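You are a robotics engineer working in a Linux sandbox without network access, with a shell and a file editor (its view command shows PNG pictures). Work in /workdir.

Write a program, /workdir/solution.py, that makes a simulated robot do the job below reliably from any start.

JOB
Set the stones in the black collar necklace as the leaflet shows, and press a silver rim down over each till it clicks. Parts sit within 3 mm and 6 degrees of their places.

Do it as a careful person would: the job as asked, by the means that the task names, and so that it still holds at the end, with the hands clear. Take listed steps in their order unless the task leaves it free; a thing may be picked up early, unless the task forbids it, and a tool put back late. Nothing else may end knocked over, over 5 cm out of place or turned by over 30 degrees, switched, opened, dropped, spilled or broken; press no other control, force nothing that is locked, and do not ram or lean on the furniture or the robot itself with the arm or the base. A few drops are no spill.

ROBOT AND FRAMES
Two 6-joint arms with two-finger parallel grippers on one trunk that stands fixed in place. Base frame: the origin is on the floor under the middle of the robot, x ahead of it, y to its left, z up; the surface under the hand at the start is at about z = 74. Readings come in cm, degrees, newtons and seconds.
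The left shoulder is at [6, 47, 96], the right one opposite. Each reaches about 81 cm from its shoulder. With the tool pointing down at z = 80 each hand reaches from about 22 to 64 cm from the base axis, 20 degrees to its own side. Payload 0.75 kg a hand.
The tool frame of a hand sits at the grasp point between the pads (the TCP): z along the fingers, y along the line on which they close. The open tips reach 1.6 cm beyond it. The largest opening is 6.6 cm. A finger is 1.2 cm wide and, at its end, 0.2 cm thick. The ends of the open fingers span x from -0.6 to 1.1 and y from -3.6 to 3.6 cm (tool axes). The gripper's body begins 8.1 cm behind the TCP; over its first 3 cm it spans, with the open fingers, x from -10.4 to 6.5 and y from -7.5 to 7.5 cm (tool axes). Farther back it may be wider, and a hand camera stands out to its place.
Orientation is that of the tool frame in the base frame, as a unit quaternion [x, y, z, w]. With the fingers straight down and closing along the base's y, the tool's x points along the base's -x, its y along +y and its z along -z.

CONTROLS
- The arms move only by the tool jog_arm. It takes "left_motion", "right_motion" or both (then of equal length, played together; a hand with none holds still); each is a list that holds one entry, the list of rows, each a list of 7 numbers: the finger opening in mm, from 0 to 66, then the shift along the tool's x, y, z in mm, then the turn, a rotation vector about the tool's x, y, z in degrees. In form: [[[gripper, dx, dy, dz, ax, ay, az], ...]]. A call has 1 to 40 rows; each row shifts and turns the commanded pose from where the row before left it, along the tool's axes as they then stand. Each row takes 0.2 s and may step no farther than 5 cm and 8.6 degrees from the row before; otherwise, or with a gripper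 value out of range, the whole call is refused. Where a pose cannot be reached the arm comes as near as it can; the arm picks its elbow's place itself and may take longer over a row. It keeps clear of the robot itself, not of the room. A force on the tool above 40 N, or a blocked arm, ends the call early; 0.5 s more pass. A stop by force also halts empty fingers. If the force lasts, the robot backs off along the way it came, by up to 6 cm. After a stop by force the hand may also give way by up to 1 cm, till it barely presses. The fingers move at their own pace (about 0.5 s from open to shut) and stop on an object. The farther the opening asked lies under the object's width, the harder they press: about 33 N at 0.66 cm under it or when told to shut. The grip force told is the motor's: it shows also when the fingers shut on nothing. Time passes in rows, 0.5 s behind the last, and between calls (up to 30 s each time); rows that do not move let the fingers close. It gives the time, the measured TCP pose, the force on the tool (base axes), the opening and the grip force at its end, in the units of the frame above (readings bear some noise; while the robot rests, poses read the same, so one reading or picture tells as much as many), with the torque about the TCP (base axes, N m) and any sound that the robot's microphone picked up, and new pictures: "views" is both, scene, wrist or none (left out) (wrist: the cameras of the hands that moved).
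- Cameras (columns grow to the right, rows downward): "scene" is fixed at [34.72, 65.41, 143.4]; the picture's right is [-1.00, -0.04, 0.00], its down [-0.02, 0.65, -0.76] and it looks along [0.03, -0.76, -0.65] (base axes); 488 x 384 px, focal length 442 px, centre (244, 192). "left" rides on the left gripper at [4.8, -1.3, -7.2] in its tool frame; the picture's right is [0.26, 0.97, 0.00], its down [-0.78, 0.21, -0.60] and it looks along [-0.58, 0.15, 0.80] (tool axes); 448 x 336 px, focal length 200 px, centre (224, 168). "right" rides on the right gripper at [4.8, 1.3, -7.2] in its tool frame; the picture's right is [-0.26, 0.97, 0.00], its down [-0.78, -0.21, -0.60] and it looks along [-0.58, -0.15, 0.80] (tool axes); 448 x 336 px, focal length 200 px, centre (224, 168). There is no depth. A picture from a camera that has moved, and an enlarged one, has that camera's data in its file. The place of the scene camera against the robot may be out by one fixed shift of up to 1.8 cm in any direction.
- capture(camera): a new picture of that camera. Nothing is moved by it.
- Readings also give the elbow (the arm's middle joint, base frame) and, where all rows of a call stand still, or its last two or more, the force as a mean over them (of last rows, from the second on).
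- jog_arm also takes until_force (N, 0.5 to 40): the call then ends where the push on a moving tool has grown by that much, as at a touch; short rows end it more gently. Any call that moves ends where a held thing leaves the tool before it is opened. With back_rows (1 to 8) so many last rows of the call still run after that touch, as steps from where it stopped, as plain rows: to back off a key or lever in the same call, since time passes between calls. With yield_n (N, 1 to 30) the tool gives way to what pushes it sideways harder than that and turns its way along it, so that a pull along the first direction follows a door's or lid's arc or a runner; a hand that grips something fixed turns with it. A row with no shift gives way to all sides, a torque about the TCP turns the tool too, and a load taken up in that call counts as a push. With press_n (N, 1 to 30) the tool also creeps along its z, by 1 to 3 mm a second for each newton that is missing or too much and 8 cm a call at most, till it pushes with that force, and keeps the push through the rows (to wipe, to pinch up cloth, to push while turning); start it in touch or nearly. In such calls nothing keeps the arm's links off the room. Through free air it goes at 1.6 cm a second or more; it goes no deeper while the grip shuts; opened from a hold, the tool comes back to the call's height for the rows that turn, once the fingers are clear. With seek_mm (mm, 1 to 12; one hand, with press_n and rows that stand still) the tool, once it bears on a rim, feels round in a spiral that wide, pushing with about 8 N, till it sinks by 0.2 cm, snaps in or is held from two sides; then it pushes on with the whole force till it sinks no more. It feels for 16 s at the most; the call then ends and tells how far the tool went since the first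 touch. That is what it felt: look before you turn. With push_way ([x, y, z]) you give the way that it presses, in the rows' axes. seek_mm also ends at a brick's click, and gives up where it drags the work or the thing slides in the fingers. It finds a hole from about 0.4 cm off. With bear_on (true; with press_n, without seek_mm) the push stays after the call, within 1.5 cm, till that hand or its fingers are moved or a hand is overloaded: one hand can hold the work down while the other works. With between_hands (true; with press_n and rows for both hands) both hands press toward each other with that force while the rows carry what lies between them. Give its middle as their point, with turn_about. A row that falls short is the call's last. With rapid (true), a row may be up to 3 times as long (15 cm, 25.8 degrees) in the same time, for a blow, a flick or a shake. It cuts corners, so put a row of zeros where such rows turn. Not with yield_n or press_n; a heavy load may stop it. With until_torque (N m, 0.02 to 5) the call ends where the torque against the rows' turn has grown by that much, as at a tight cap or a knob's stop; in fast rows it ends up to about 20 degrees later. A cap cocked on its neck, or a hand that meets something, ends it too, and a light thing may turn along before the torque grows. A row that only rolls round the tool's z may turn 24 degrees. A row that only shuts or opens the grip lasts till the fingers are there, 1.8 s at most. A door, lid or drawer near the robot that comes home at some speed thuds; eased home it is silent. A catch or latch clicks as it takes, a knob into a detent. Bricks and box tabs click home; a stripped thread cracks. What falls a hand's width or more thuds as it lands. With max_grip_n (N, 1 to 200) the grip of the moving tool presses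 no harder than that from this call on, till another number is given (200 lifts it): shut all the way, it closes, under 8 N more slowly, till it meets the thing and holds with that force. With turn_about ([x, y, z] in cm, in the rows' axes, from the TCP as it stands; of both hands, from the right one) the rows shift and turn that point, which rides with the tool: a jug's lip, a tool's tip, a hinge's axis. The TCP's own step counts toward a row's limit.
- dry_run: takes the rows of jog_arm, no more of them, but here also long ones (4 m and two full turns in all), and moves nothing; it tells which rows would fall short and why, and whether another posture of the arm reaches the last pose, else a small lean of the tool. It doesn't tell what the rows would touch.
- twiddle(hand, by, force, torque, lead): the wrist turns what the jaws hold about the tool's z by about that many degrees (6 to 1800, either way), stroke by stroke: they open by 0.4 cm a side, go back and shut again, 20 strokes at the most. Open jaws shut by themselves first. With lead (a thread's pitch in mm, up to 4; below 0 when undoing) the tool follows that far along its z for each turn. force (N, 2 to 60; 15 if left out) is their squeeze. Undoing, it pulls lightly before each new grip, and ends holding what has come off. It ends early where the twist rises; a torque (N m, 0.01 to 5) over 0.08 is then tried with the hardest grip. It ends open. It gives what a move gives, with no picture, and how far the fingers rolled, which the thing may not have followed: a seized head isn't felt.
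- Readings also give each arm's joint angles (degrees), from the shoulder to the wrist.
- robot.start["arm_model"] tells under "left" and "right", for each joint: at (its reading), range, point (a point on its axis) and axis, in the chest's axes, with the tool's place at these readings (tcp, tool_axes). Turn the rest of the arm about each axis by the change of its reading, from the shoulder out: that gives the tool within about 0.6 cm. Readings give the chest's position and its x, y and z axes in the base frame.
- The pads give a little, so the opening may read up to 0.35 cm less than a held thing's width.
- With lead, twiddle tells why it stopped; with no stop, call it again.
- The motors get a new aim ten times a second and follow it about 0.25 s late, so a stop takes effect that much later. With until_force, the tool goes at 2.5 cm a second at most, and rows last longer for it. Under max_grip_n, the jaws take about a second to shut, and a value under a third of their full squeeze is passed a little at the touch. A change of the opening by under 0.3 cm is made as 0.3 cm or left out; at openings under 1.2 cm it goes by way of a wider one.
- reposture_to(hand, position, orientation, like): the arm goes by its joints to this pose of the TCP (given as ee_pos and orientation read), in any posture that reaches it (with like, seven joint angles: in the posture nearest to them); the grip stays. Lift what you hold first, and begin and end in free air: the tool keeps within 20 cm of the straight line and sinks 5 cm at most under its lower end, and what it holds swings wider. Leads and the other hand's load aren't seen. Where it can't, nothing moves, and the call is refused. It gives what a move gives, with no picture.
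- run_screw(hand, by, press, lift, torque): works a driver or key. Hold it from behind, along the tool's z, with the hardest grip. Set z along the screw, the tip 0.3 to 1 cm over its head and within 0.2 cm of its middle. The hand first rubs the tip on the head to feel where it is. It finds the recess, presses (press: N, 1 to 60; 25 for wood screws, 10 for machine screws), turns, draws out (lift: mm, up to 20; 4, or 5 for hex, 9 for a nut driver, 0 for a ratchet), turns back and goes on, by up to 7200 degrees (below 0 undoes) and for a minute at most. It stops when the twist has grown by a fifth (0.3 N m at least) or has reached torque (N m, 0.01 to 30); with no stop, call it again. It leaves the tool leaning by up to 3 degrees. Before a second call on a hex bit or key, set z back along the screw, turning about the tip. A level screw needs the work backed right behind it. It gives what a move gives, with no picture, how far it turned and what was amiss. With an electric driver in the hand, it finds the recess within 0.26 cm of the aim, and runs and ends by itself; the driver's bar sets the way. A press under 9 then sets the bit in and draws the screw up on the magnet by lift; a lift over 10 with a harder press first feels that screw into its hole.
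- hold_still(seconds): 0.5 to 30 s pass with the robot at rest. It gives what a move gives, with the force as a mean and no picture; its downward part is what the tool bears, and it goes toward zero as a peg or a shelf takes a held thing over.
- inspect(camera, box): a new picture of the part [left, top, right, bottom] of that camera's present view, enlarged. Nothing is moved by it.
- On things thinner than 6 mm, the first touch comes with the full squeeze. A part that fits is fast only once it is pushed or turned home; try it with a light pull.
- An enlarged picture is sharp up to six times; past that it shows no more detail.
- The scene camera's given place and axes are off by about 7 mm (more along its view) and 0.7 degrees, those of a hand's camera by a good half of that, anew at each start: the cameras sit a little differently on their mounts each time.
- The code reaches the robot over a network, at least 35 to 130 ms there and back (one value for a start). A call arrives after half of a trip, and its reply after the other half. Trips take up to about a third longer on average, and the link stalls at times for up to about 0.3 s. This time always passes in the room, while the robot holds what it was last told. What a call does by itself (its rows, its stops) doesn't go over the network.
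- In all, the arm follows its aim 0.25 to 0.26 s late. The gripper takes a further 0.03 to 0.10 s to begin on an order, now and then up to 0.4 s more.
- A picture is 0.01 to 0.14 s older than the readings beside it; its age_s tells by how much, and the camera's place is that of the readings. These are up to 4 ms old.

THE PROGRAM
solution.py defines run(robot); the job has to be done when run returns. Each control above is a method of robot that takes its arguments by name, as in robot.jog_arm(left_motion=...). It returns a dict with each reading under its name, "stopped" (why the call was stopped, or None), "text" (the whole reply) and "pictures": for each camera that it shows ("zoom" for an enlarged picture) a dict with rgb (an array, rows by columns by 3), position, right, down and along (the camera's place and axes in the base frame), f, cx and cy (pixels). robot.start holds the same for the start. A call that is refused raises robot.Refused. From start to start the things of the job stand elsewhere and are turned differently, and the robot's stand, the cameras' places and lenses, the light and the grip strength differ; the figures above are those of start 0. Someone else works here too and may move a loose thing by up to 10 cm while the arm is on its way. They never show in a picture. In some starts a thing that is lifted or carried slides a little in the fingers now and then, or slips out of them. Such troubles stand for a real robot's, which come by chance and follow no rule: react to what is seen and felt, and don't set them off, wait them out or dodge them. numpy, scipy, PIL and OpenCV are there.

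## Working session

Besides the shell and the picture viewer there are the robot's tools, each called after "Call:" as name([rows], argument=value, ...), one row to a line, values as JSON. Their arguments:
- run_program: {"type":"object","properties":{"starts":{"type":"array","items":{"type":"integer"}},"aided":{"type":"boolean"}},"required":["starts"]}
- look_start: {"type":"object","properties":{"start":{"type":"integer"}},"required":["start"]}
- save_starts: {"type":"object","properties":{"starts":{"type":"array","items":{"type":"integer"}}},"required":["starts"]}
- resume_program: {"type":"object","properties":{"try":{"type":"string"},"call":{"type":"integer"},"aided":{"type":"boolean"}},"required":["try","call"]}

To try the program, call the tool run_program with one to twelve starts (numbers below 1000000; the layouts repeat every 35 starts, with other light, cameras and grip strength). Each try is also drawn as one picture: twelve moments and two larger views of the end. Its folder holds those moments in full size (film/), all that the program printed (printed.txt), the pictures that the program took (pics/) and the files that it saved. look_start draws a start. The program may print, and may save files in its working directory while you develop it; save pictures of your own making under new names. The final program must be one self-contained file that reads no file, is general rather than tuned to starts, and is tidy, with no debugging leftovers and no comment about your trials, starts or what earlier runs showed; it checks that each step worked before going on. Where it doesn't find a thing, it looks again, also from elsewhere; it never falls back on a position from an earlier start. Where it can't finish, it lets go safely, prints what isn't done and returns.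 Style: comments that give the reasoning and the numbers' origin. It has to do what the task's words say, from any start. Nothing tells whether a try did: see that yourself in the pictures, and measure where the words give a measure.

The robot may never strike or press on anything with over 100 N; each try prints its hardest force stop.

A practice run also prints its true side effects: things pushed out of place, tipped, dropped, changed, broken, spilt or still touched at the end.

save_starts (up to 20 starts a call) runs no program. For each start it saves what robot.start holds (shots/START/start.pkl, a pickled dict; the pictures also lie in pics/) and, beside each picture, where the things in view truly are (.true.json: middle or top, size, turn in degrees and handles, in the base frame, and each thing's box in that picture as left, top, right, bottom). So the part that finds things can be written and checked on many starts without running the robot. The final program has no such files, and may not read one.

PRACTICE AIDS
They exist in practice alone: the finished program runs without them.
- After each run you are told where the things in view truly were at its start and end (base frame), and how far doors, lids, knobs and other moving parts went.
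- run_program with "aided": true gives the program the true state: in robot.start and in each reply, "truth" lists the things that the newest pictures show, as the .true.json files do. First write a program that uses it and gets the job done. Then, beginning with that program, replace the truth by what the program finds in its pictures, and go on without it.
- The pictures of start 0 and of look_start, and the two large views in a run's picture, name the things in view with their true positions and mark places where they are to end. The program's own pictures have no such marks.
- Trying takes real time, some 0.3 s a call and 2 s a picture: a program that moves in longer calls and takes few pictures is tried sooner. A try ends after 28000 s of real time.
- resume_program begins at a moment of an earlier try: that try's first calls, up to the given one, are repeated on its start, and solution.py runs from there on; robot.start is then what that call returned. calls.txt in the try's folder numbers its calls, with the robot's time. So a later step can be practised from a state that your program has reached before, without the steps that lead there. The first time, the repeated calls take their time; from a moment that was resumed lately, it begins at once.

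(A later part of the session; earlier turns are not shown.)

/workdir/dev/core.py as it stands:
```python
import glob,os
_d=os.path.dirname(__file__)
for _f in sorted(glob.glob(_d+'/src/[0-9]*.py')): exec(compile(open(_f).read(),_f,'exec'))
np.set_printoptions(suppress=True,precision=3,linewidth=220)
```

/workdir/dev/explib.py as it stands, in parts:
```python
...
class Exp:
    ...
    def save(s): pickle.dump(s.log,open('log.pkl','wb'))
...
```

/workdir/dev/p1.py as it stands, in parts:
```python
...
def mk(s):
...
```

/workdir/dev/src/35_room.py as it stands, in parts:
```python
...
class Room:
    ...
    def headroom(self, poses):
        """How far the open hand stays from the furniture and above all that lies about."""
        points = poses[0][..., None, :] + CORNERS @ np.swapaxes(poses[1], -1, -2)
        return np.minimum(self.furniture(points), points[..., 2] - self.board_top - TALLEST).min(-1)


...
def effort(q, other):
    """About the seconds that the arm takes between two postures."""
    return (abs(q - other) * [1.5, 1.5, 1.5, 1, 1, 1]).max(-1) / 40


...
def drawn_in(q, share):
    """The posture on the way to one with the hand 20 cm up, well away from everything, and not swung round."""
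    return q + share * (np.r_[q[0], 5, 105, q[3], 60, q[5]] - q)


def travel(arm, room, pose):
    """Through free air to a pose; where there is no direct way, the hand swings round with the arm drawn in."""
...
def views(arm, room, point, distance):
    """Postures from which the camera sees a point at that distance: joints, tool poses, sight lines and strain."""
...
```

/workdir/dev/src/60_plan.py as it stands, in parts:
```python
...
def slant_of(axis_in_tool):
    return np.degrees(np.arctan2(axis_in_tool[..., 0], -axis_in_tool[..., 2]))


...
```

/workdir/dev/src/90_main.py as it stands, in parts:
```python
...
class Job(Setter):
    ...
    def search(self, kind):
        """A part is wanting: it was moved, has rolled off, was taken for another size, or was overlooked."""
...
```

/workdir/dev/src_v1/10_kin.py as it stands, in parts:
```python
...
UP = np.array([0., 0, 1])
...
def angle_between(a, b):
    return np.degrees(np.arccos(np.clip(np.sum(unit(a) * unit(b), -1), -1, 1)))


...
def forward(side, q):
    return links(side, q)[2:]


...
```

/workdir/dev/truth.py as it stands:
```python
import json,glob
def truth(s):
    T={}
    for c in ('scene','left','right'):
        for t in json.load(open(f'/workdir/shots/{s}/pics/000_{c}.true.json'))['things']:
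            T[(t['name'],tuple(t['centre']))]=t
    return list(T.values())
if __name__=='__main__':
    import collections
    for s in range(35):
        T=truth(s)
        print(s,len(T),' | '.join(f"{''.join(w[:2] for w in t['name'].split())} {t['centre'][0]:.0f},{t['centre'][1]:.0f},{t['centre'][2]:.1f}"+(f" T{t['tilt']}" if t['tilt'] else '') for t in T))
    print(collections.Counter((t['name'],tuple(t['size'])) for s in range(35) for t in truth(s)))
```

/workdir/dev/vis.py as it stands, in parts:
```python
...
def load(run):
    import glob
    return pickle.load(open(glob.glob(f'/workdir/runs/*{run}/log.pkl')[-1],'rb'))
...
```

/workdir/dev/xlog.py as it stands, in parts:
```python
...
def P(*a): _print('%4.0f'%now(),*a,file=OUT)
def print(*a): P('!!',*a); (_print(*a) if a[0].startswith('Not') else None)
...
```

View /workdir/dev/m.png

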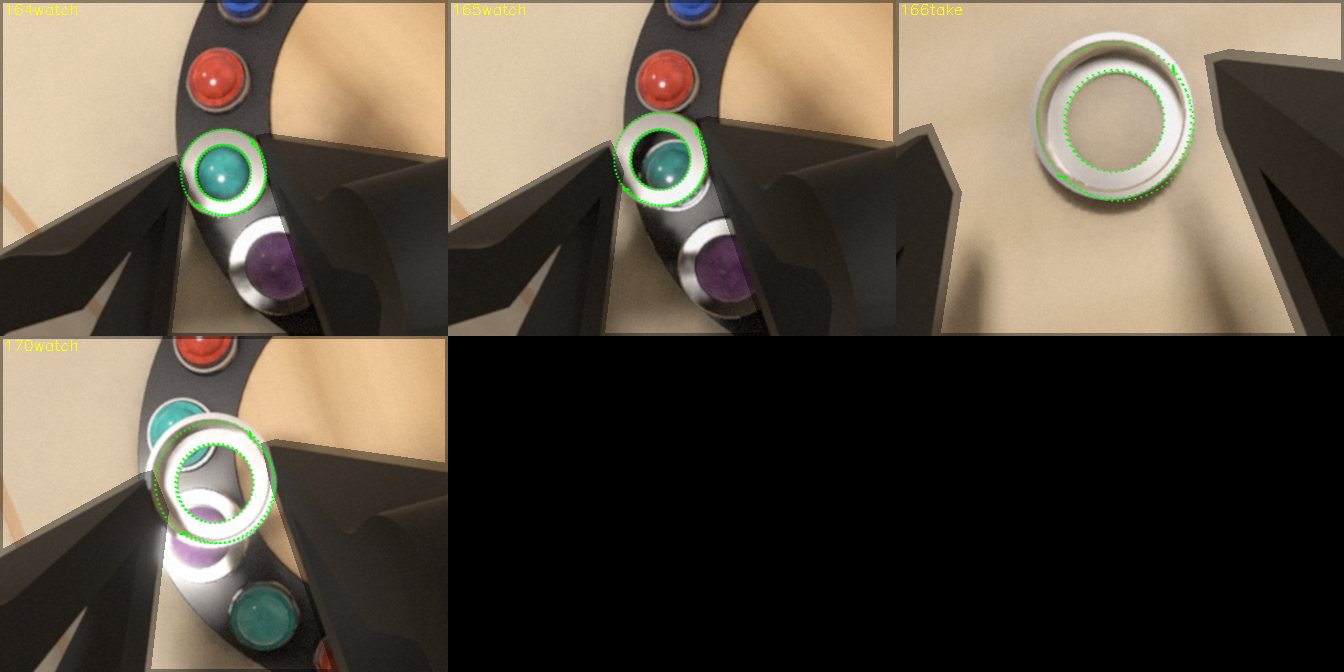

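```bash
cd /workdir/dev; head -1 ../runs/025_start13/out.txt; cat > b4.py <<'E'
from vis import *
L=load('025_start13')
for i in list(range(156,171))+list(range(214,220)):
    e=L[i]; p=e['pics'][0]; print(i,'%.0f'%e['t'],p['q'].round(2),p['tool'][0].round(2),'lean %.1f'%slant_of(p['tool'][1][2]),e['collar'][0].round(1))
E
python3 b4.py; grep -c . ../runs/025_start13/calls.txt; ls ../runs/025_start13/pics | head -3
```

```text
  68 ready [57.44  4.81 74.87] [ 0.1  0.1 -0.3  0.2 -0.8  3.4] [ 0.6  0.6 -0.6 -3.1  0.3 -2.5]
156 710 [ 48.63  61.78  43.95  13.62  37.65 165.73] [50.09  7.54 80.57] lean 37.2 [57.6  5.  74.9]
157 712 [ 48.64  63.01  44.26  13.94  35.86 164.95] [50.12  7.56 79.23] lean 37.5 [57.6  5.  74.9]
158 714 [ 48.65  63.78  45.92  15.22  33.42 163.82] [49.86  7.42 77.65] lean 37.7 [57.6  5.  74.9]
159 715 [ 48.67  64.84  43.53  14.5   35.   164.51] [50.05  7.62 77.69] lean 37.3 [57.6  5.  74.9]
160 716 [ 48.68  64.82  42.89  14.03  36.69 165.2 ] [49.91  7.48 77.8 ] lean 36.3 [57.6  5.  74.9]
161 718 [ 48.41  64.82  42.64  14.42  36.53 164.53] [50.22  7.44 78.04] lean 36.8 [57.6  5.  74.9]
162 719 [ 48.61  64.81  42.83  13.9   37.14 165.3 ] [49.92  7.34 77.76] lean 35.9 [57.6  5.  74.9]
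163 720 [ 48.72  65.09  42.03  13.92  36.64 165.31] [50.09  7.72 78.09] lean 36.9 [57.6  5.  74.9]
164 721 [ 48.59  65.12  42.68  13.92  37.41 165.33] [49.85  7.26 77.44] lean 35.5 [57.6  5.  74.9]
165 723 [ 48.87  65.03  41.59  13.52  37.69 166.01] [49.92  7.75 78.26] lean 36.3 [57.6  5.  74.9]
166 747 [11.38 53.92 61.3  13.38 95.9  20.04] [ 49.04 -34.27  79.  ] lean 33.0 [57.6  5.  74.9]
167 748 [11.73 55.37 64.68 13.56 90.91 19.59] [ 48.18 -34.09  76.02] lean 32.8 [57.6  5.  74.9]
168 756 [11.89 53.33 62.17 13.57 95.84 20.73] [ 48.66 -33.88  79.2 ] lean 33.2 [57.6  5.  74.9]
169 756 [11.89 53.33 62.17 13.57 95.84 20.73] [ 48.66 -33.88  79.2 ] lean 33.2 [57.6  5.  74.9]
170 760 [ 39.8   55.99  51.3   30.04  50.7  127.23] [50.84  0.37 81.65] lean 31.9 [57.6  5.  74.9]
214 1056 [ 45.49  57.18  52.11  20.14  41.11 151.13] [49.58  3.82 80.15] lean 32.3 [57.2  1.1 74.9]
215 1057 [ 45.29  58.42  52.44  20.78  39.92 150.13] [49.62  3.59 78.7 ] lean 32.1 [57.2  1.1 74.9]
216 1059 [ 45.4   59.93  51.26  20.79  39.54 150.13] [49.7   3.81 77.78] lean 32.1 [57.2  1.1 74.9]
217 1060 [ 45.18  59.96  52.24  21.6   38.84 149.03] [49.64  3.54 77.27] lean 32.1 [57.2  1.1 74.9]
218 1062 [ 45.3   59.92  51.81  20.88  39.58 150.03] [49.58  3.56 77.44] lean 31.6 [57.2  1.1 74.9]
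219 1063 [ 45.36  59.97  51.69  20.99  39.32 149.93] [49.61  3.69 77.5 ] lean 31.9 [57.2  1.1 74.9]
924
000_left.json
000_left.png
000_right.json
```

View /workdir/runs/025_start13/film.png

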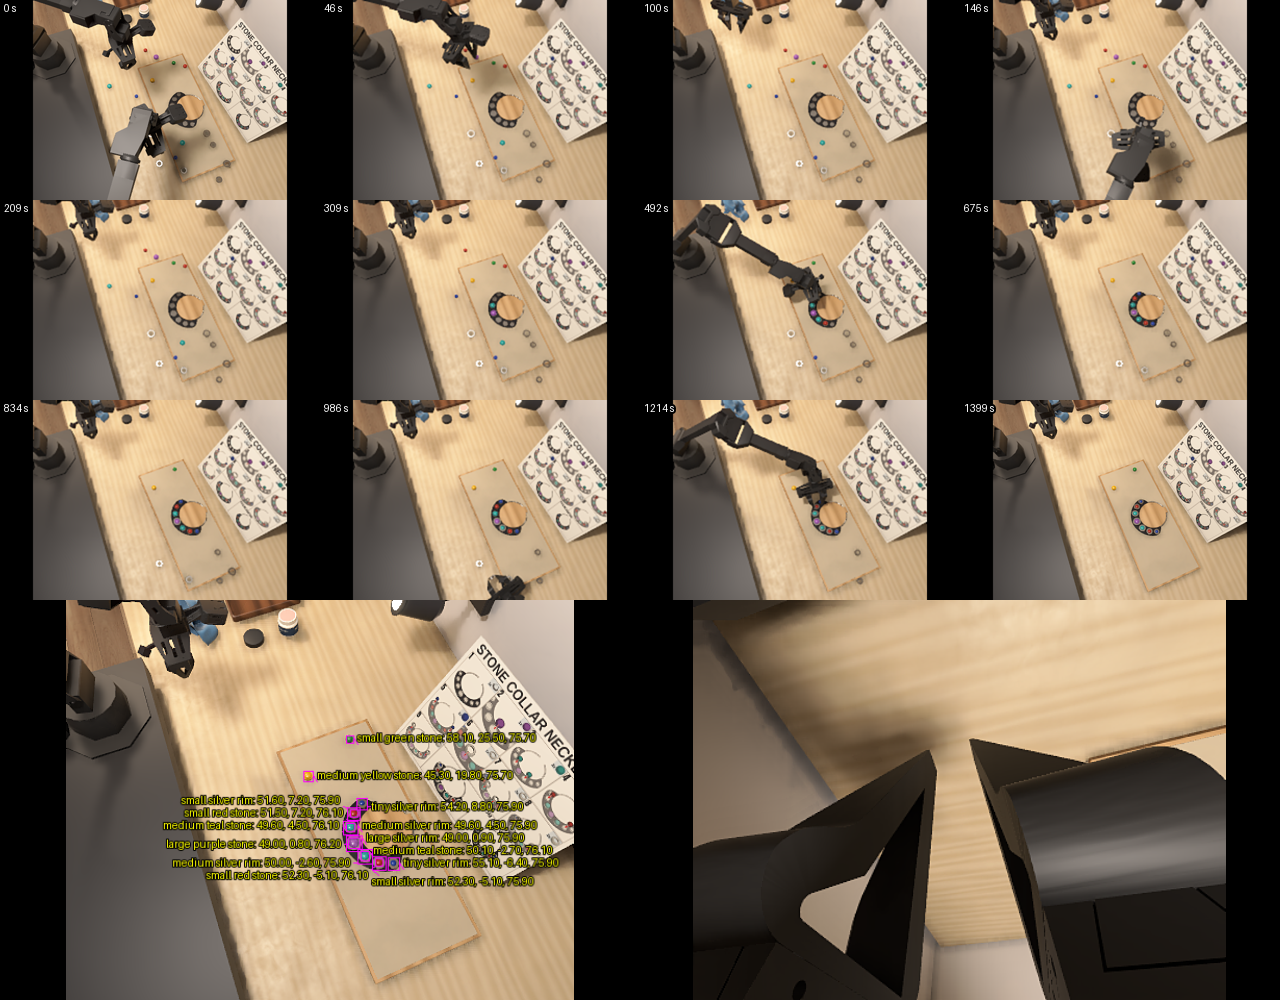

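```bash
cd /workdir; cat > solution.py <<'E'
import numpy as np
from PIL import Image
def run(robot):
    s=robot.start
    print({k:s[k] for k in s if k.startswith('right_') or k in('time','stopped')})
    r=robot.capture(camera='right'); Image.fromarray(r['pictures']['right']['rgb']).save('r.png')
    r=robot.capture(camera='scene'); Image.fromarray(r['pictures']['scene']['rgb']).save('s.png')
E
```

```text
(no output)
```

Call:
resume_program(try="025_start13", call=468)

```text
start 13: the program ran to its end; ended at 726 s after 2 calls; force stops 0; side effects: sc rim is still touched; picture: runs/026_start13/film.png
truly, at the start (base frame, cm): large purple stone middle [52.4, 36.0, 74.7], turned 110.0 degrees; medium teal stone middle [26.0, 28.9, 74.6], turned 49.0 degrees; medium teal stone middle [47.7, -8.5, 75.7], turned -78.0 degrees; small red stone middle [63.5, 25.4, 75.7], turned -80.0 degrees; small red stone middle [48.7, 41.7, 74.6], turned -118.0 degrees; tiny blue stone middle [42.6, -13.1, 75.6], turned -53.0 degrees; tiny blue stone middle [36.3, 19.3, 74.5], turned 152.0 degrees; large silver rim middle [36.7, 0.2, 74.4], turned -18.0 degrees; medium silver rim middle [61.2, -22.9, 75.5], turned 118.0 degrees; medium silver rim middle [59.0, -8.5, 75.5], turned -90.0 degrees; small silver rim middle [35.5, -12.9, 74.4], turned -51.0 degrees; small silver rim middle [43.8, -19.0, 75.5], turned 26.0 degrees; tiny silver rim middle [55.8, -27.3, 74.4], turned -143.0 degrees; tiny silver rim middle [59.4, -13.9, 75.5], turned 77.0 degrees; medium yellow stone middle [46.0, 23.8, 75.7], turned -90.0 degrees; black collar necklace middle [55.2, 5.0, 75.5], turned -90.0 degrees
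truly, at the end (base frame, cm): large purple stone middle [49.2, 4.6, 76.2], turned -144.0 degrees; medium teal stone middle [49.9, 8.1, 76.1], turned -157.0 degrees; medium teal stone middle [50.3, 1.0, 76.1], turned -37.0 degrees; small red stone middle [52.6, -1.5, 76.1], turned -117.0 degrees; small red stone middle [51.9, 10.9, 76.1], turned 149.0 degrees; tiny blue stone middle [55.4, -2.7, 76.0], turned 1.0 degrees; tiny blue stone middle [54.6, 12.5, 76.0], turned 74.0 degrees; large silver rim middle [49.3, 4.6, 75.9], turned 64.0 degrees; medium silver rim middle [61.5, -22.9, 75.5], turned 119.0 degrees; medium silver rim middle [49.8, 8.0, 76.7], turned -29.0 degrees; small silver rim middle [44.1, -19.1, 75.5], turned 26.0 degrees; tiny silver rim middle [55.8, -27.3, 74.4], turned -143.0 degrees; tiny silver rim middle [59.6, -13.9, 75.5], turned 78.0 degrees; black collar necklace middle [55.3, 4.9, 75.5], turned -87.0 degrees; collar stone board middle [53.6, 5.0, 74.8], turned -90.0 degrees; medium yellow stone middle [46.0, 23.7, 75.7], turned -90.0 degrees
{'stopped': None, 'time': 725.9, 'right_ee_pos': [49.78, 6.94, 78.64], 'right_orientation': [0.845, 0.44, 0.247, -0.179], 'right_wrist_force': [-14.4, -14.3, 0.9], 'right_ft_torque': [0.12, -0.21, -0.05], 'right_width': 2.92, 'right_grasp_force': 32.9, 'right_joint angles': [48.5, 63.8, 0.0, 43.6, 13.9, 38.7, 165.3], 'right_elbow': [25.61, -24.89, 103.91]}
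```

```bash
cd /workdir/dev; cat > b5.py <<'E'
from vis import *
import re,glob,sys
rows=[]
for d in sorted(sum([glob.glob(f'../runs/{r}_start*') for r in sys.argv[1:]],[])):
    L=pickle.load(open(d+'/log.pkl','rb')); seq=[]
    for line in open(d+'/out.txt'):
        m=re.search(r'over #(\d+).*collar (\S+)/\S+ \[(.*)\]',line)
        if m:
            v=np.array(m[3].split(),float)
            if v[2]>2.7: seq=[]
            seq.append(v)
            if len(seq)>2 and float(m[2])>.65: rows.append([*L[int(m[1])]['pics'][0]['q'],*v,len(seq),L[int(m[1])]['tag']=='overp'])
r=np.array(rows); r[:,8]-=np.where(r[:,10],1.45,.8); print(len(r))
for name,c,edges in (('elbow',2,[34,45,50,55,60,65,70,80,100,170]),('wrist',4,[18,30,35,40,50,60,80,120]),('look',9,[3,4,5,6,7,11])):
    for a,b in zip(edges,edges[1:]):
        s=r[(r[:,c]>=a)&(r[:,c]<b)]
        if len(s): print(name,a,b,len(s),'xy rms %.3f'%np.sqrt((s[:,6:8]**2).sum(1).mean()),'P(<.08) %.2f'%(np.hypot(s[:,6],s[:,7])<.08).mean(),'z %.2f sd %.2f'%(s[:,8].mean(),s[:,8].std()))
E
python3 b5.py 025
```

```text
226
elbow 34 45 13 xy rms 0.190 P(<.08) 0.08 z 0.01 sd 0.20
elbow 45 50 6 xy rms 0.124 P(<.08) 0.33 z -0.15 sd 0.13
elbow 50 55 27 xy rms 0.147 P(<.08) 0.22 z -0.01 sd 0.15
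elbow 55 60 61 xy rms 0.129 P(<.08) 0.41 z 0.02 sd 0.14
elbow 60 65 51 xy rms 0.142 P(<.08) 0.33 z 0.03 sd 0.15
elbow 65 70 21 xy rms 0.120 P(<.08) 0.48 z -0.02 sd 0.14
elbow 70 80 32 xy rms 0.133 P(<.08) 0.38 z -0.03 sd 0.12
elbow 80 100 15 xy rms 0.114 P(<.08) 0.40 z 0.02 sd 0.10
wrist 30 35 20 xy rms 0.127 P(<.08) 0.35 z -0.05 sd 0.13
wrist 35 40 60 xy rms 0.151 P(<.08) 0.27 z 0.00 sd 0.15
wrist 40 50 92 xy rms 0.128 P(<.08) 0.37 z -0.00 sd 0.15
wrist 50 60 30 xy rms 0.149 P(<.08) 0.40 z 0.03 sd 0.16
wrist 60 80 24 xy rms 0.126 P(<.08) 0.42 z 0.02 sd 0.10
look 3 4 96 xy rms 0.160 P(<.08) 0.27 z 0.00 sd 0.17
look 4 5 64 xy rms 0.110 P(<.08) 0.42 z 0.01 sd 0.13
look 5 6 33 xy rms 0.107 P(<.08) 0.42 z -0.01 sd 0.12
look 6 7 17 xy rms 0.116 P(<.08) 0.41 z 0.02 sd 0.09
look 7 11 16 xy rms 0.162 P(<.08) 0.31 z -0.02 sd 0.17
```

```bash
cd /workdir/dev; head -2 ../runs/025_start10/out.txt | cut -c1-420; cat > b6.py <<'E'
from p1 import *
j=mk(10); room=j.room; room.collar=(np.array([52.1,5.3,75.1]),np.eye(3))
point=np.array([64.,22.6,74.6]); arm=j.arms[0]; pics=[]
for k in range(2):
    q,poses,sight,cost=views(arm,room,point,16)
    c=cost+((angle_between(sight,-UP)-40)/10)**2+.3*effort(q,arm.q)
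    for s in pics: c+=(np.maximum(55-angle_between(sight,s),0)/12)**2
    o=np.argsort(c)[:6]
    for i in o:
        ok=True
        try: travel(type('A',(),dict(side=arm.side,q=arm.q,offsets=arm.offsets,joints_for=arm.joints_for,follow=lambda x:0)),room,poses[i])
        except Failed: ok=False
        print(k,q[i].round(0),poses[i][0].round(1),c[i].round(1),'head %.1f'%room.headroom(poses[i]),ok,[round(float(room.headroom(forward(arm.side,drawn_in(q[i],s)))),1) for s in (.3,.6,1)])
    arm.q=q[o[0]]; pics.append(sight[o[0]])
E
python3 b6.py
```

```text
  69 ready [52.32  5.5  75.05] [-0.3  0.2 -0.6 -1.2  1.9 -3.9] [-0.4 -0.2  0.1  1.8 -1.4  3.8]
  96 survey [52.32  5.5  75.05] 46 metea 36,24 T46 m5; metea 30,19 T10 m10; smred 45,23 T177 m6; tiblu 39,31 T1 m6; meyel 41,24 T1 m7; merim 46,18 T2 m11; tiblu 32,13 T170 m4; merim 38,8 T13 m14; lapur 52,25 T4 m9; smgre 54,30 T3 m5; tirim 38,-5 T17 m8; smrim 38,-14 T2 m9; smrim 31,-15 T1 m10; larim 48,-26 T1 m13; tirim 52,-21 T0 m7; larim 44,-23 T49 m2; smred 64,23 T6 m7
0 [ 32.  43.  77. -40.  39.  71.] [60.5 22.5 82.6] 1.5 head 2.7 True [6.5, 10.8, 16.0]
0 [ 37.  47.  73. -51.  49.  92.] [59.8 21.5 82.2] 2.8 head 2.5 True [8.2, 12.4, 18.4]
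0 [ 34.  42.  83. -55.  36.  86.] [59.7 22.3 82.2] 2.8 head 2.9 True [8.2, 11.1, 13.4]
0 [ 30.  39.  90. -57.  24.  78.] [59.7 23.3 82.2] 3.7 head 2.9 True [6.4, 9.7, 12.6]
0 [ 39.  47.  77. -61.  49. 103.] [59.1 21.1 81.7] 4.9 head 2.5 True [8.4, 11.7, 17.0]
0 [ 36.  42.  88. -71.  36. 103.] [58.9 22.2 81.7] 5.1 head 2.5 True [8.2, 9.8, 11.1]
1 [  26.   41.   79.  -10.   37. -159.] [58.8 23.  81.6] 11.2 head 2.6 True [6.1, 10.2, 16.0]
1 [  29.   43.   75.  -17.   42. -140.] [58.8 21.9 81.6] 11.4 head 2.6 True [7.7, 11.9, 16.7]
1 [  32.   46.   69.  -22.   49. -124.] [59.  20.9 81.6] 11.7 head 2.6 True [8.2, 12.9, 17.2]
1 [  28.   46.   66.  -11.   52. -147.] [59.5 21.9 82.1] 13.4 head 3.0 True [6.1, 10.6, 16.4]
1 [  30.   49.   60.  -14.   58. -132.] [59.8 21.  82.1] 13.5 head 2.9 True [7.5, 12.3, 16.7]
1 [  26.   44.   70.   -6.   49. -163.] [59.5 22.9 82.1] 13.7 head 3.0 True [4.5, 8.9, 15.6]
```

```bash
cd /workdir/runs/025_start10; tail -32 calls.txt | tr '\n' ';'; ls pics | tail -4; cat pics/$(ls pics | grep json | tail -1); cat printed.txt | head -5; grep -n HALT out.txt
```

```text
175 281.2 s inspect;176 282.6 s jog_arm;177 284.1 s jog_arm;178 285.9 s jog_arm;179 285.9 s inspect;180 292.4 s jog_arm;181 292.4 s inspect;182 293.8 s jog_arm;183 295.1 s jog_arm;184 295.2 s inspect;185 296.6 s jog_arm;186 297.9 s jog_arm;187 298.0 s inspect;188 299.4 s jog_arm;189 300.8 s jog_arm;190 300.8 s inspect;191 302.0 s jog_arm;192 303.4 s jog_arm;193 303.4 s inspect;194 304.8 s jog_arm;195 306.2 s jog_arm;196 306.3 s inspect;197 307.6 s jog_arm;198 309.0 s jog_arm;199 309.1 s inspect;200 310.4 s jog_arm;201 311.8 s jog_arm;202 311.9 s inspect;203 313.0 s jog_arm;204 314.4 s jog_arm;205 314.4 s inspect;206 315.6 s jog_arm;233_zoom.json
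233_zoom.png
236_zoom.json
236_zoom.png
{"position": [51.92, 21.23, 84.1], "right": [-0.2298, 0.9411, -0.2478], "down": [0.1777, 0.2909, 0.9401], "along": [0.9569, 0.172, -0.2341], "f": 673.7, "cx": 225.7, "cy": 493.9, "age_s": 0.04}abort
29: 168   HALT stopped in row 1 (left hand): the force on the tool passed its limit at 57 N (the readings [-0.6  0.   1.9] heard None [36.05 25.85 76.76]
```

View /workdir/runs/025_start10/film.png

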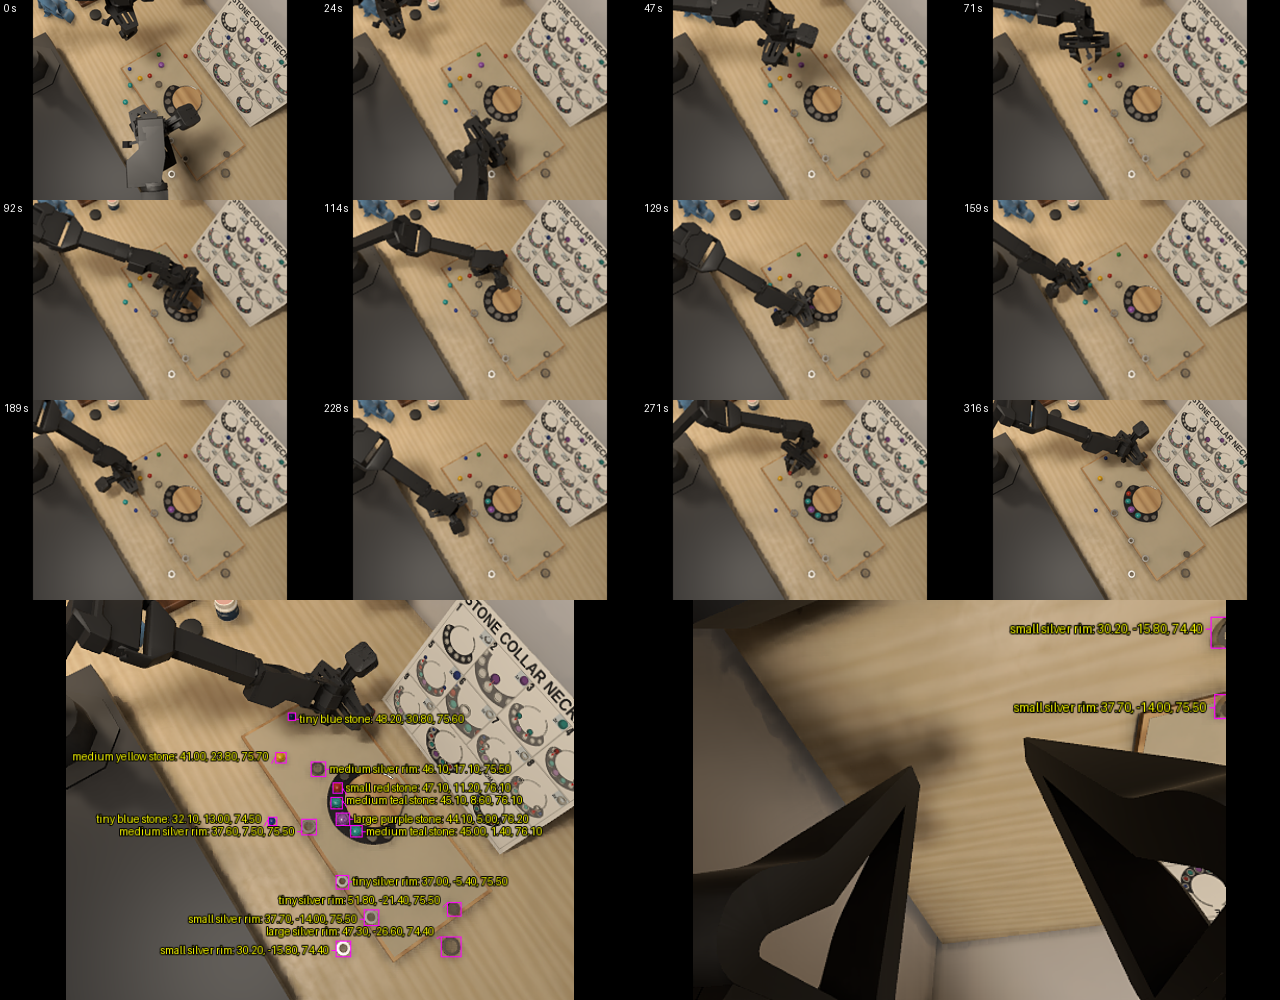

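```bash
cd /workdir/dev; wc -l src/*.py; cat build.sh; cat src/00_head.py src/10_kin.py src/15_shapes_hand.py src/30_arm.py
```

```text
    6 src/00_head.py
   83 src/10_kin.py
   14 src/15_shapes_hand.py
  210 src/20_vision.py
  115 src/25_shapes.py
  183 src/30_arm.py
  227 src/35_room.py
   67 src/40_calibrate.py
  160 src/50_find.py
  212 src/60_plan.py
  163 src/70_eyes.py
  251 src/80_hands.py
  182 src/90_main.py
 1873 total
#!/bin/bash
# usage: build.sh [extra.py ...]  -> /workdir/solution.py  (no extras = final program; xlog.py = logging)
cd /workdir/dev; python3 - "$@" <<'PY'
import glob,sys
fs=sorted(glob.glob('src/[0-9]*.py'))+sys.argv[1:]
open('../solution.py','w').write('\n\n\n'.join(open(f).read().strip('\n') for f in fs)+'\n')
PY
python3 -m py_compile ../solution.py && rm -rf ../__pycache__
from dataclasses import dataclass, field

import cv2
import numpy as np
from scipy.optimize import least_squares
from scipy.spatial.transform import Rotation
# ---------------------------------------------------------------- kinematics
# Link lengths, the bend of the upper arm and the ranges follow from robot.start["arm_model"].
# The arm has six joints; the third of the seven readings is always zero.
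UPPER_ARM, UPPER_BEND, FOREARM, HAND = 30.585, 11.227, 30.0, 19.974
Q_MIN = np.array([-175., -104, 2, -175, -105, -175])
Q_MAX = np.array([175., 70, 178, 175, 126, 175])
REAL_JOINTS = [0, 1, 3, 4, 5, 6]
MIRROR = {"left": -1, "right": 1}
SHOULDER = {"left": np.array([6., 47, 96]), "right": np.array([6., -47, 96])}
UP = np.array([0., 0, 1])


def turn(axis, degrees):
    """Rotation matrices about base axis 0, 1 or 2; takes arrays of angles too."""
    a = np.radians(degrees)
    i, j = (axis + 1) % 3, (axis + 2) % 3
    m = np.zeros(np.shape(a) + (3, 3))
    m[..., axis, axis] = 1
    m[..., i, i] = m[..., j, j] = np.cos(a)
    m[..., j, i] = np.sin(a)
    m[..., i, j] = -np.sin(a)
    return m


def rotation(vector):
    """Rotation matrix of a rotation vector in degrees."""
    return cv2.Rodrigues(np.radians(np.asarray(vector, float)))[0]


def rotation_vector(matrix):
    return Rotation.from_matrix(matrix).as_rotvec(degrees=True)


def unit(v):
    v = np.asarray(v, float)
    return v / (np.linalg.norm(v, axis=-1, keepdims=True) + 1e-12)


def angle_between(a, b):
    return np.degrees(np.arccos(np.clip(np.sum(unit(a) * unit(b), -1), -1, 1)))


def links(side, q):
    """Elbow, wrist centre, TCP and tool axes for joint angles q (one set or many)."""
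    q, m = np.asarray(q, float), MIRROR[side]
    waist = turn(2, m * q[..., 0])
    forearm = waist @ turn(1, q[..., 1] + q[..., 2])
    axes = forearm @ turn(2, m * q[..., 3]) @ turn(1, q[..., 4]) @ turn(2, m * q[..., 5])
    elbow = SHOULDER[side] + UPPER_ARM * (waist @ turn(1, q[..., 1] + UPPER_BEND))[..., 2]
    wrist = elbow + FOREARM * forearm[..., 2]
    return elbow, wrist, wrist + HAND * axes[..., 2], axes


def forward(side, q):
    return links(side, q)[2:]


def inverse(side, position, axes):
    """Joint angles with the elbow up and the wrist bent down; NaN where out of reach."""
    m = MIRROR[side]
    w = position - HAND * axes[..., 2] - SHOULDER[side]
    cosine = (np.sum(w * w, -1) - UPPER_ARM ** 2 - FOREARM ** 2) / (2 * UPPER_ARM * FOREARM)
    bend = np.arccos(np.where(abs(cosine) <= 1, cosine, np.nan))
    heading = np.degrees(np.arctan2(w[..., 1], w[..., 0]))
    shoulder = np.degrees(np.arctan2(np.hypot(w[..., 0], w[..., 1]), w[..., 2])
                          - np.arctan2(FOREARM * np.sin(bend), UPPER_ARM + FOREARM * cosine)) - UPPER_BEND
    elbow = np.degrees(bend) + UPPER_BEND
    r = np.swapaxes(turn(2, heading) @ turn(1, shoulder + elbow), -1, -2) @ axes
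    wrist = np.degrees([m * np.arctan2(r[..., 1, 2], r[..., 0, 2]), np.arccos(np.clip(r[..., 2, 2], -1, 1)),
                        m * np.arctan2(r[..., 2, 1], -r[..., 2, 0])])
    return np.stack([m * heading, shoulder, elbow, *wrist], -1)


def jacobian(side, q):
    """Shift (cm) and turn (degrees) of the tool per degree of each joint."""
    position, axes = forward(side, q + np.vstack([np.zeros(6), 1e-3 * np.eye(6)]))
    return np.vstack([(position[1:] - position[0]).T, rotation_vector(axes[1:] @ axes[0].T).T]) / 1e-3


def tool_axes(heading, lean):
    """Fingers down, closing level and leaning toward the heading; a positive lean raises the camera."""
    return turn(2, heading) @ turn(1, 180 - np.asarray(lean, float)) @ turn(2, 180)

# ---------------------------------------------------------------- the hand's shape
# Measured in enlarged wrist pictures at several openings: the finger ends in an edge from x = -0.145 to
# 0.845 that is 0.164 thick; the slopes say how its four sides run back from there, per cm along -z.
TIP_Z, TIP_BACK, TIP_FRONT, TIP_THICK = 1.6, -.145, .845, .164
SLOPE_FRONT, SLOPE_BACK, SLOPE_OUTER, SLOPE_INNER = .19, .334, .46, .092


def finger_section(side, opening, back, margin=0.):
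    """The four corners of one finger (side is 1 or -1), that far behind its end, in the tool frame."""
    inner = opening / 2 - .01
    return np.array([[x, side * y, TIP_Z - back + (margin if back == 0 else 0)]
                     for x in (TIP_BACK - SLOPE_BACK * back - margin, TIP_FRONT + SLOPE_FRONT * back + margin)
                     for y in (inner + SLOPE_INNER * back - margin, inner + TIP_THICK + SLOPE_OUTER * back + margin)])

# ---------------------------------------------------------------- one arm
# A joint stands still while its aim lies within this many degrees of it (friction over stiffness, measured
# as half the lost motion when the joint is reversed).
FRICTION = np.array([.15, 1.13, .46, .13, .24, .23])
# What the joints may lie off their corrected readings (degrees): the wrist has play that no reading shows.
PLAY = np.array([.1, .1, .1, .4, .4, .4])
STIFFNESS = np.array([43, 265, 227, 10.4, 37, 10.4])  # N m per radian, from the force told against the lag
WIDE = 6.6


class Failed(Exception):
    """A step didn't work."""


class Halted(Failed):
    """A move ended early, so the arm's aim isn't known any more."""


def camera_pose(shot):
    axes = np.array([shot["right"], shot["down"], shot["along"]]).T
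    return np.array(shot["position"], float), Rotation.from_matrix(axes).as_matrix()


def sag(side, q):
    """How far (degrees) the weight of the links pulls each joint past its aim; fitted to the readings at rest."""
    reach = np.stack(links(side, q)[:3], -2)[..., :2] - SHOULDER[side][:2]
    shoulder = np.linalg.norm(reach, axis=-1) @ [.0178, .015, .007]
    return shoulder[..., None] * np.eye(6)[1] + .35 * np.eye(6)[2]


class Arm:
    """Poses are true ones as far as they are known: the joints' readings are corrected by self.offsets."""

    def __init__(self, robot, side):
        self.robot, self.side = robot, side
        self.offsets, self.bias = np.zeros(6), np.zeros(6)
        self.opening, self.clicked = WIDE, False
        self.read(robot.start)
        self.mount = relative(forward(side, self.q), camera_pose(robot.start["pictures"][side]))
        self.aim = self.q - sag(side, self.q)

    def read(self, reply):
        self.reply, self.width = reply, reply[self.side + "_width"]
        self.force = np.array(reply[self.side + "_wrist_force"])
        self.clicked |= "snap" in str(reply.get("heard"))
        q = np.array(reply[self.side + "_joint angles"])[REAL_JOINTS]
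        pose = np.array(reply[self.side + "_ee_pos"]), Rotation.from_quat(reply[self.side + "_orientation"]).as_matrix()
        # Joints and pose are both rounded; weighted by their rounding errors they give the joints more finely.
        weights = 1 / np.array([.004] * 3 + [.033] * 3)
        system = np.vstack([jacobian(self.side, q) * weights[:, None], np.eye(6) / .03])
        misses = np.r_[twist_between(forward(self.side, q), pose) * weights, np.zeros(6)]
        self.q = q + np.linalg.lstsq(system, misses, rcond=None)[0]

    @property
    def pose(self):
        return forward(self.side, self.q + self.offsets)

    @property
    def empty(self):
        """Whether the fingers have shut as far as they were told."""
        return self.width < self.opening + .25

    @property
    def lag(self):
        """How far each joint's aim pulls ahead of it."""
        return self.aim + sag(self.side, self.q) - self.bias - self.q

    def joints_for(self, pose):
        return inverse(self.side, *pose) - self.offsets

    def restart(self, q):
        """Go by the joints; unlike rows, this tells the robot its aim outright."""
        position, axes = forward(self.side, q)
        self.read(self.robot.reposture_to(hand=self.side, position=position.tolist(), like=np.insert(q, 2, 0).tolist(),
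                                          orientation=Rotation.from_matrix(axes).as_quat().tolist()))
        self.aim = q

    def send(self, aims, **options):
        """Take the aim through these joint angles, one row each unless a row would be too long."""
        rows, last = [], self.aim
        for aim in aims:
            for n in range(1, 99):
                position, axes = forward(self.side, np.linspace(last, aim, n + 1))
                shifts = np.einsum("nji,nj->ni", axes[:-1], np.diff(position, axis=0)) * 10
                turns = rotation_vector(np.swapaxes(axes[:-1], 1, 2) @ axes[1:])
                if np.linalg.norm(shifts, axis=1).max() < 49 and np.linalg.norm(turns, axis=1).max() < 8.5:
                    break
            rows += np.c_[np.full(n, self.opening * 10), shifts, turns].tolist()
            last = aim
        for first in range(0, len(rows), 40):
            self.read(self.robot.jog_arm(**{self.side + "_motion": [rows[first:first + 40]]}, **options))
            why = self.reply["stopped"] or next((key for key in self.reply if "out of reach" in key), None)
            if why:
                self.aim = self.q.copy()
                raise Halted(why)
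        self.aim = last

    def follow(self, path):
        """Run along these joint angles, each joint's aim leading by its friction. Ends within some mm."""
        steps = np.diff(np.vstack([self.q, path]), axis=0)
        lead = np.empty_like(path)
        last = np.clip(self.lag, -FRICTION, FRICTION)
        for i, step in enumerate(steps):
            lead[i] = last = np.where(abs(step) > .01, np.sign(step) * FRICTION, last)
        aims = path - sag(self.side, path) + lead + self.bias * [0, 1, 0, 0, 0, 0]
        # At rest no joint is left pulling, or it would creep on; only the shoulder stays ready to go down.
        rest = aims[-1] - lead[-1] + FRICTION * [0, .7, 0, 0, 0, 0]
        self.send([*aims, aims[-1], aims[-1], rest])
        self.bias = np.where(abs(steps[-1]) > .01, aims[-1] + sag(self.side, self.q) - self.q - lead[-1], self.bias)

    def ease(self, goal, touching=False, pace=.25):
        """Bring the TCP straight to a near goal. The commanded orientation has coarse steps, so it is left as it is;
        the shift is chosen such that the joints which friction lets go of take the TCP there."""
        way = goal - self.pose[0]
        moves = jacobian(self.side, self.q + self.offsets)[:3]
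        position, axes = forward(self.side, self.aim)
        per_shift = np.linalg.inv(jacobian(self.side, self.aim))[:, :3]
        lag, before = self.lag, self.q
        rows = int(np.linalg.norm(way) / pace) + 1
        moved, aims = np.zeros(6), []
        for row in range(1, rows + 1):
            shift = np.zeros(3)
            for _ in range(150):
                pull = lag + per_shift @ shift
                slide = pull - np.clip(pull, -FRICTION, FRICTION)
                miss = way * row / rows - moves @ (moved + slide)
                if miss @ miss < .01 ** 2:
                    break
                shift += .4 * miss
            lag, moved, position = pull - slide, moved + slide, position + shift
            aims.append(inverse(self.side, position, axes))
        self.send([*aims, aims[-1]])
        if touching:
            return
        # A joint that moved is at the edge of its friction, and none can be past it.
        lag = np.where(abs(self.q - before) > .04 + .2 * FRICTION * [0, .2, 1, 0, 0, 0],
                       np.sign(self.q - before) * FRICTION, np.clip(self.lag, -FRICTION, FRICTION))
        self.bias += .6 * (self.lag - lag)

    def push(self, newtons, anchor):
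        """Set each joint's pull such that the fingertips press straight down with about that force. The joints that
        could take them sideways are drawn back to the anchor's angles, or the loose board would creep along."""
        motion = jacobian(self.side, self.q + self.offsets)
        lever = motion[2] + np.cross(np.radians(motion[3:].T), self.pose[1][:, 2] * TIP_Z)[:, 2]
        pulls = np.degrees(-newtons * np.degrees(lever) / 100 / STIFFNESS)
        # The shoulder has to slide for the force to rise, and its friction grows with the load.
        pulls[1] = 1.3 * pulls[1] + FRICTION[1]
        self.send([*self.aim + np.outer([.35, .7, 1, 1, 1], pulls - self.lag + (anchor - self.q) * [1, 0, 0, 1, 1, 1])])

    def relax(self):
        """Take all pull off the joints, so that the hand doesn't spring when it lets go."""
        for _ in range(2):
            self.send([*self.aim + np.outer([.5, 1, 1], FRICTION * [0, .3, 0, 0, 0, 0] - self.lag)])

    def grip(self, opening):
        self.opening = min(opening, WIDE)
        self.send([self.aim] * 3)

    def look(self, point, half_height, margin=.08):
        """An enlarged picture that shows at least so many cm round the point, the fingers masked with that margin."""
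        full = self.robot.start["pictures"][self.side]
        size = np.array(full["rgb"].shape[1::-1])
        local = relative(compose(self.pose, self.mount), (point, np.eye(3)))[0]
        # Past six times there is no more detail.
        half = size / 2 * np.clip(half_height * full["f"] / local[2] / (size[1] / 2), 1 / 6, 1)
        middle = np.clip(local[:2] / local[2] * full["f"] + [full["cx"], full["cy"]], half, size - half)
        box = np.round(np.r_[middle - half, middle + half]).astype(int).tolist()
        shot = self.robot.inspect(camera=self.side, box=box)["pictures"]["zoom"]
        # The camera's told place is out by a shift that doesn't turn with the hand, so it is taken from the joints.
        tool = self.pose
        picture = Picture(shot, compose(tool, self.mount))
        picture.q, picture.tool = self.q, tool
        if margin:
            for side in (1, -1):
                corners = np.vstack([finger_section(side, self.width, back, margin) for back in (0, 7)])
                picture.block(corners @ tool[1].T + tool[0])
        return picture

    def doubt(self, point):
        """Covariance of the pose in which a thing at that point is seen, from the play in the joints."""
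        motion = jacobian(self.side, self.q)
        motion[:3] += np.cross(np.radians(motion[3:].T), point - self.pose[0]).T
        return motion @ np.diag(PLAY ** 2) @ motion.T + np.diag([.03 ** 2] * 3 + [.1 ** 2] * 3)
```

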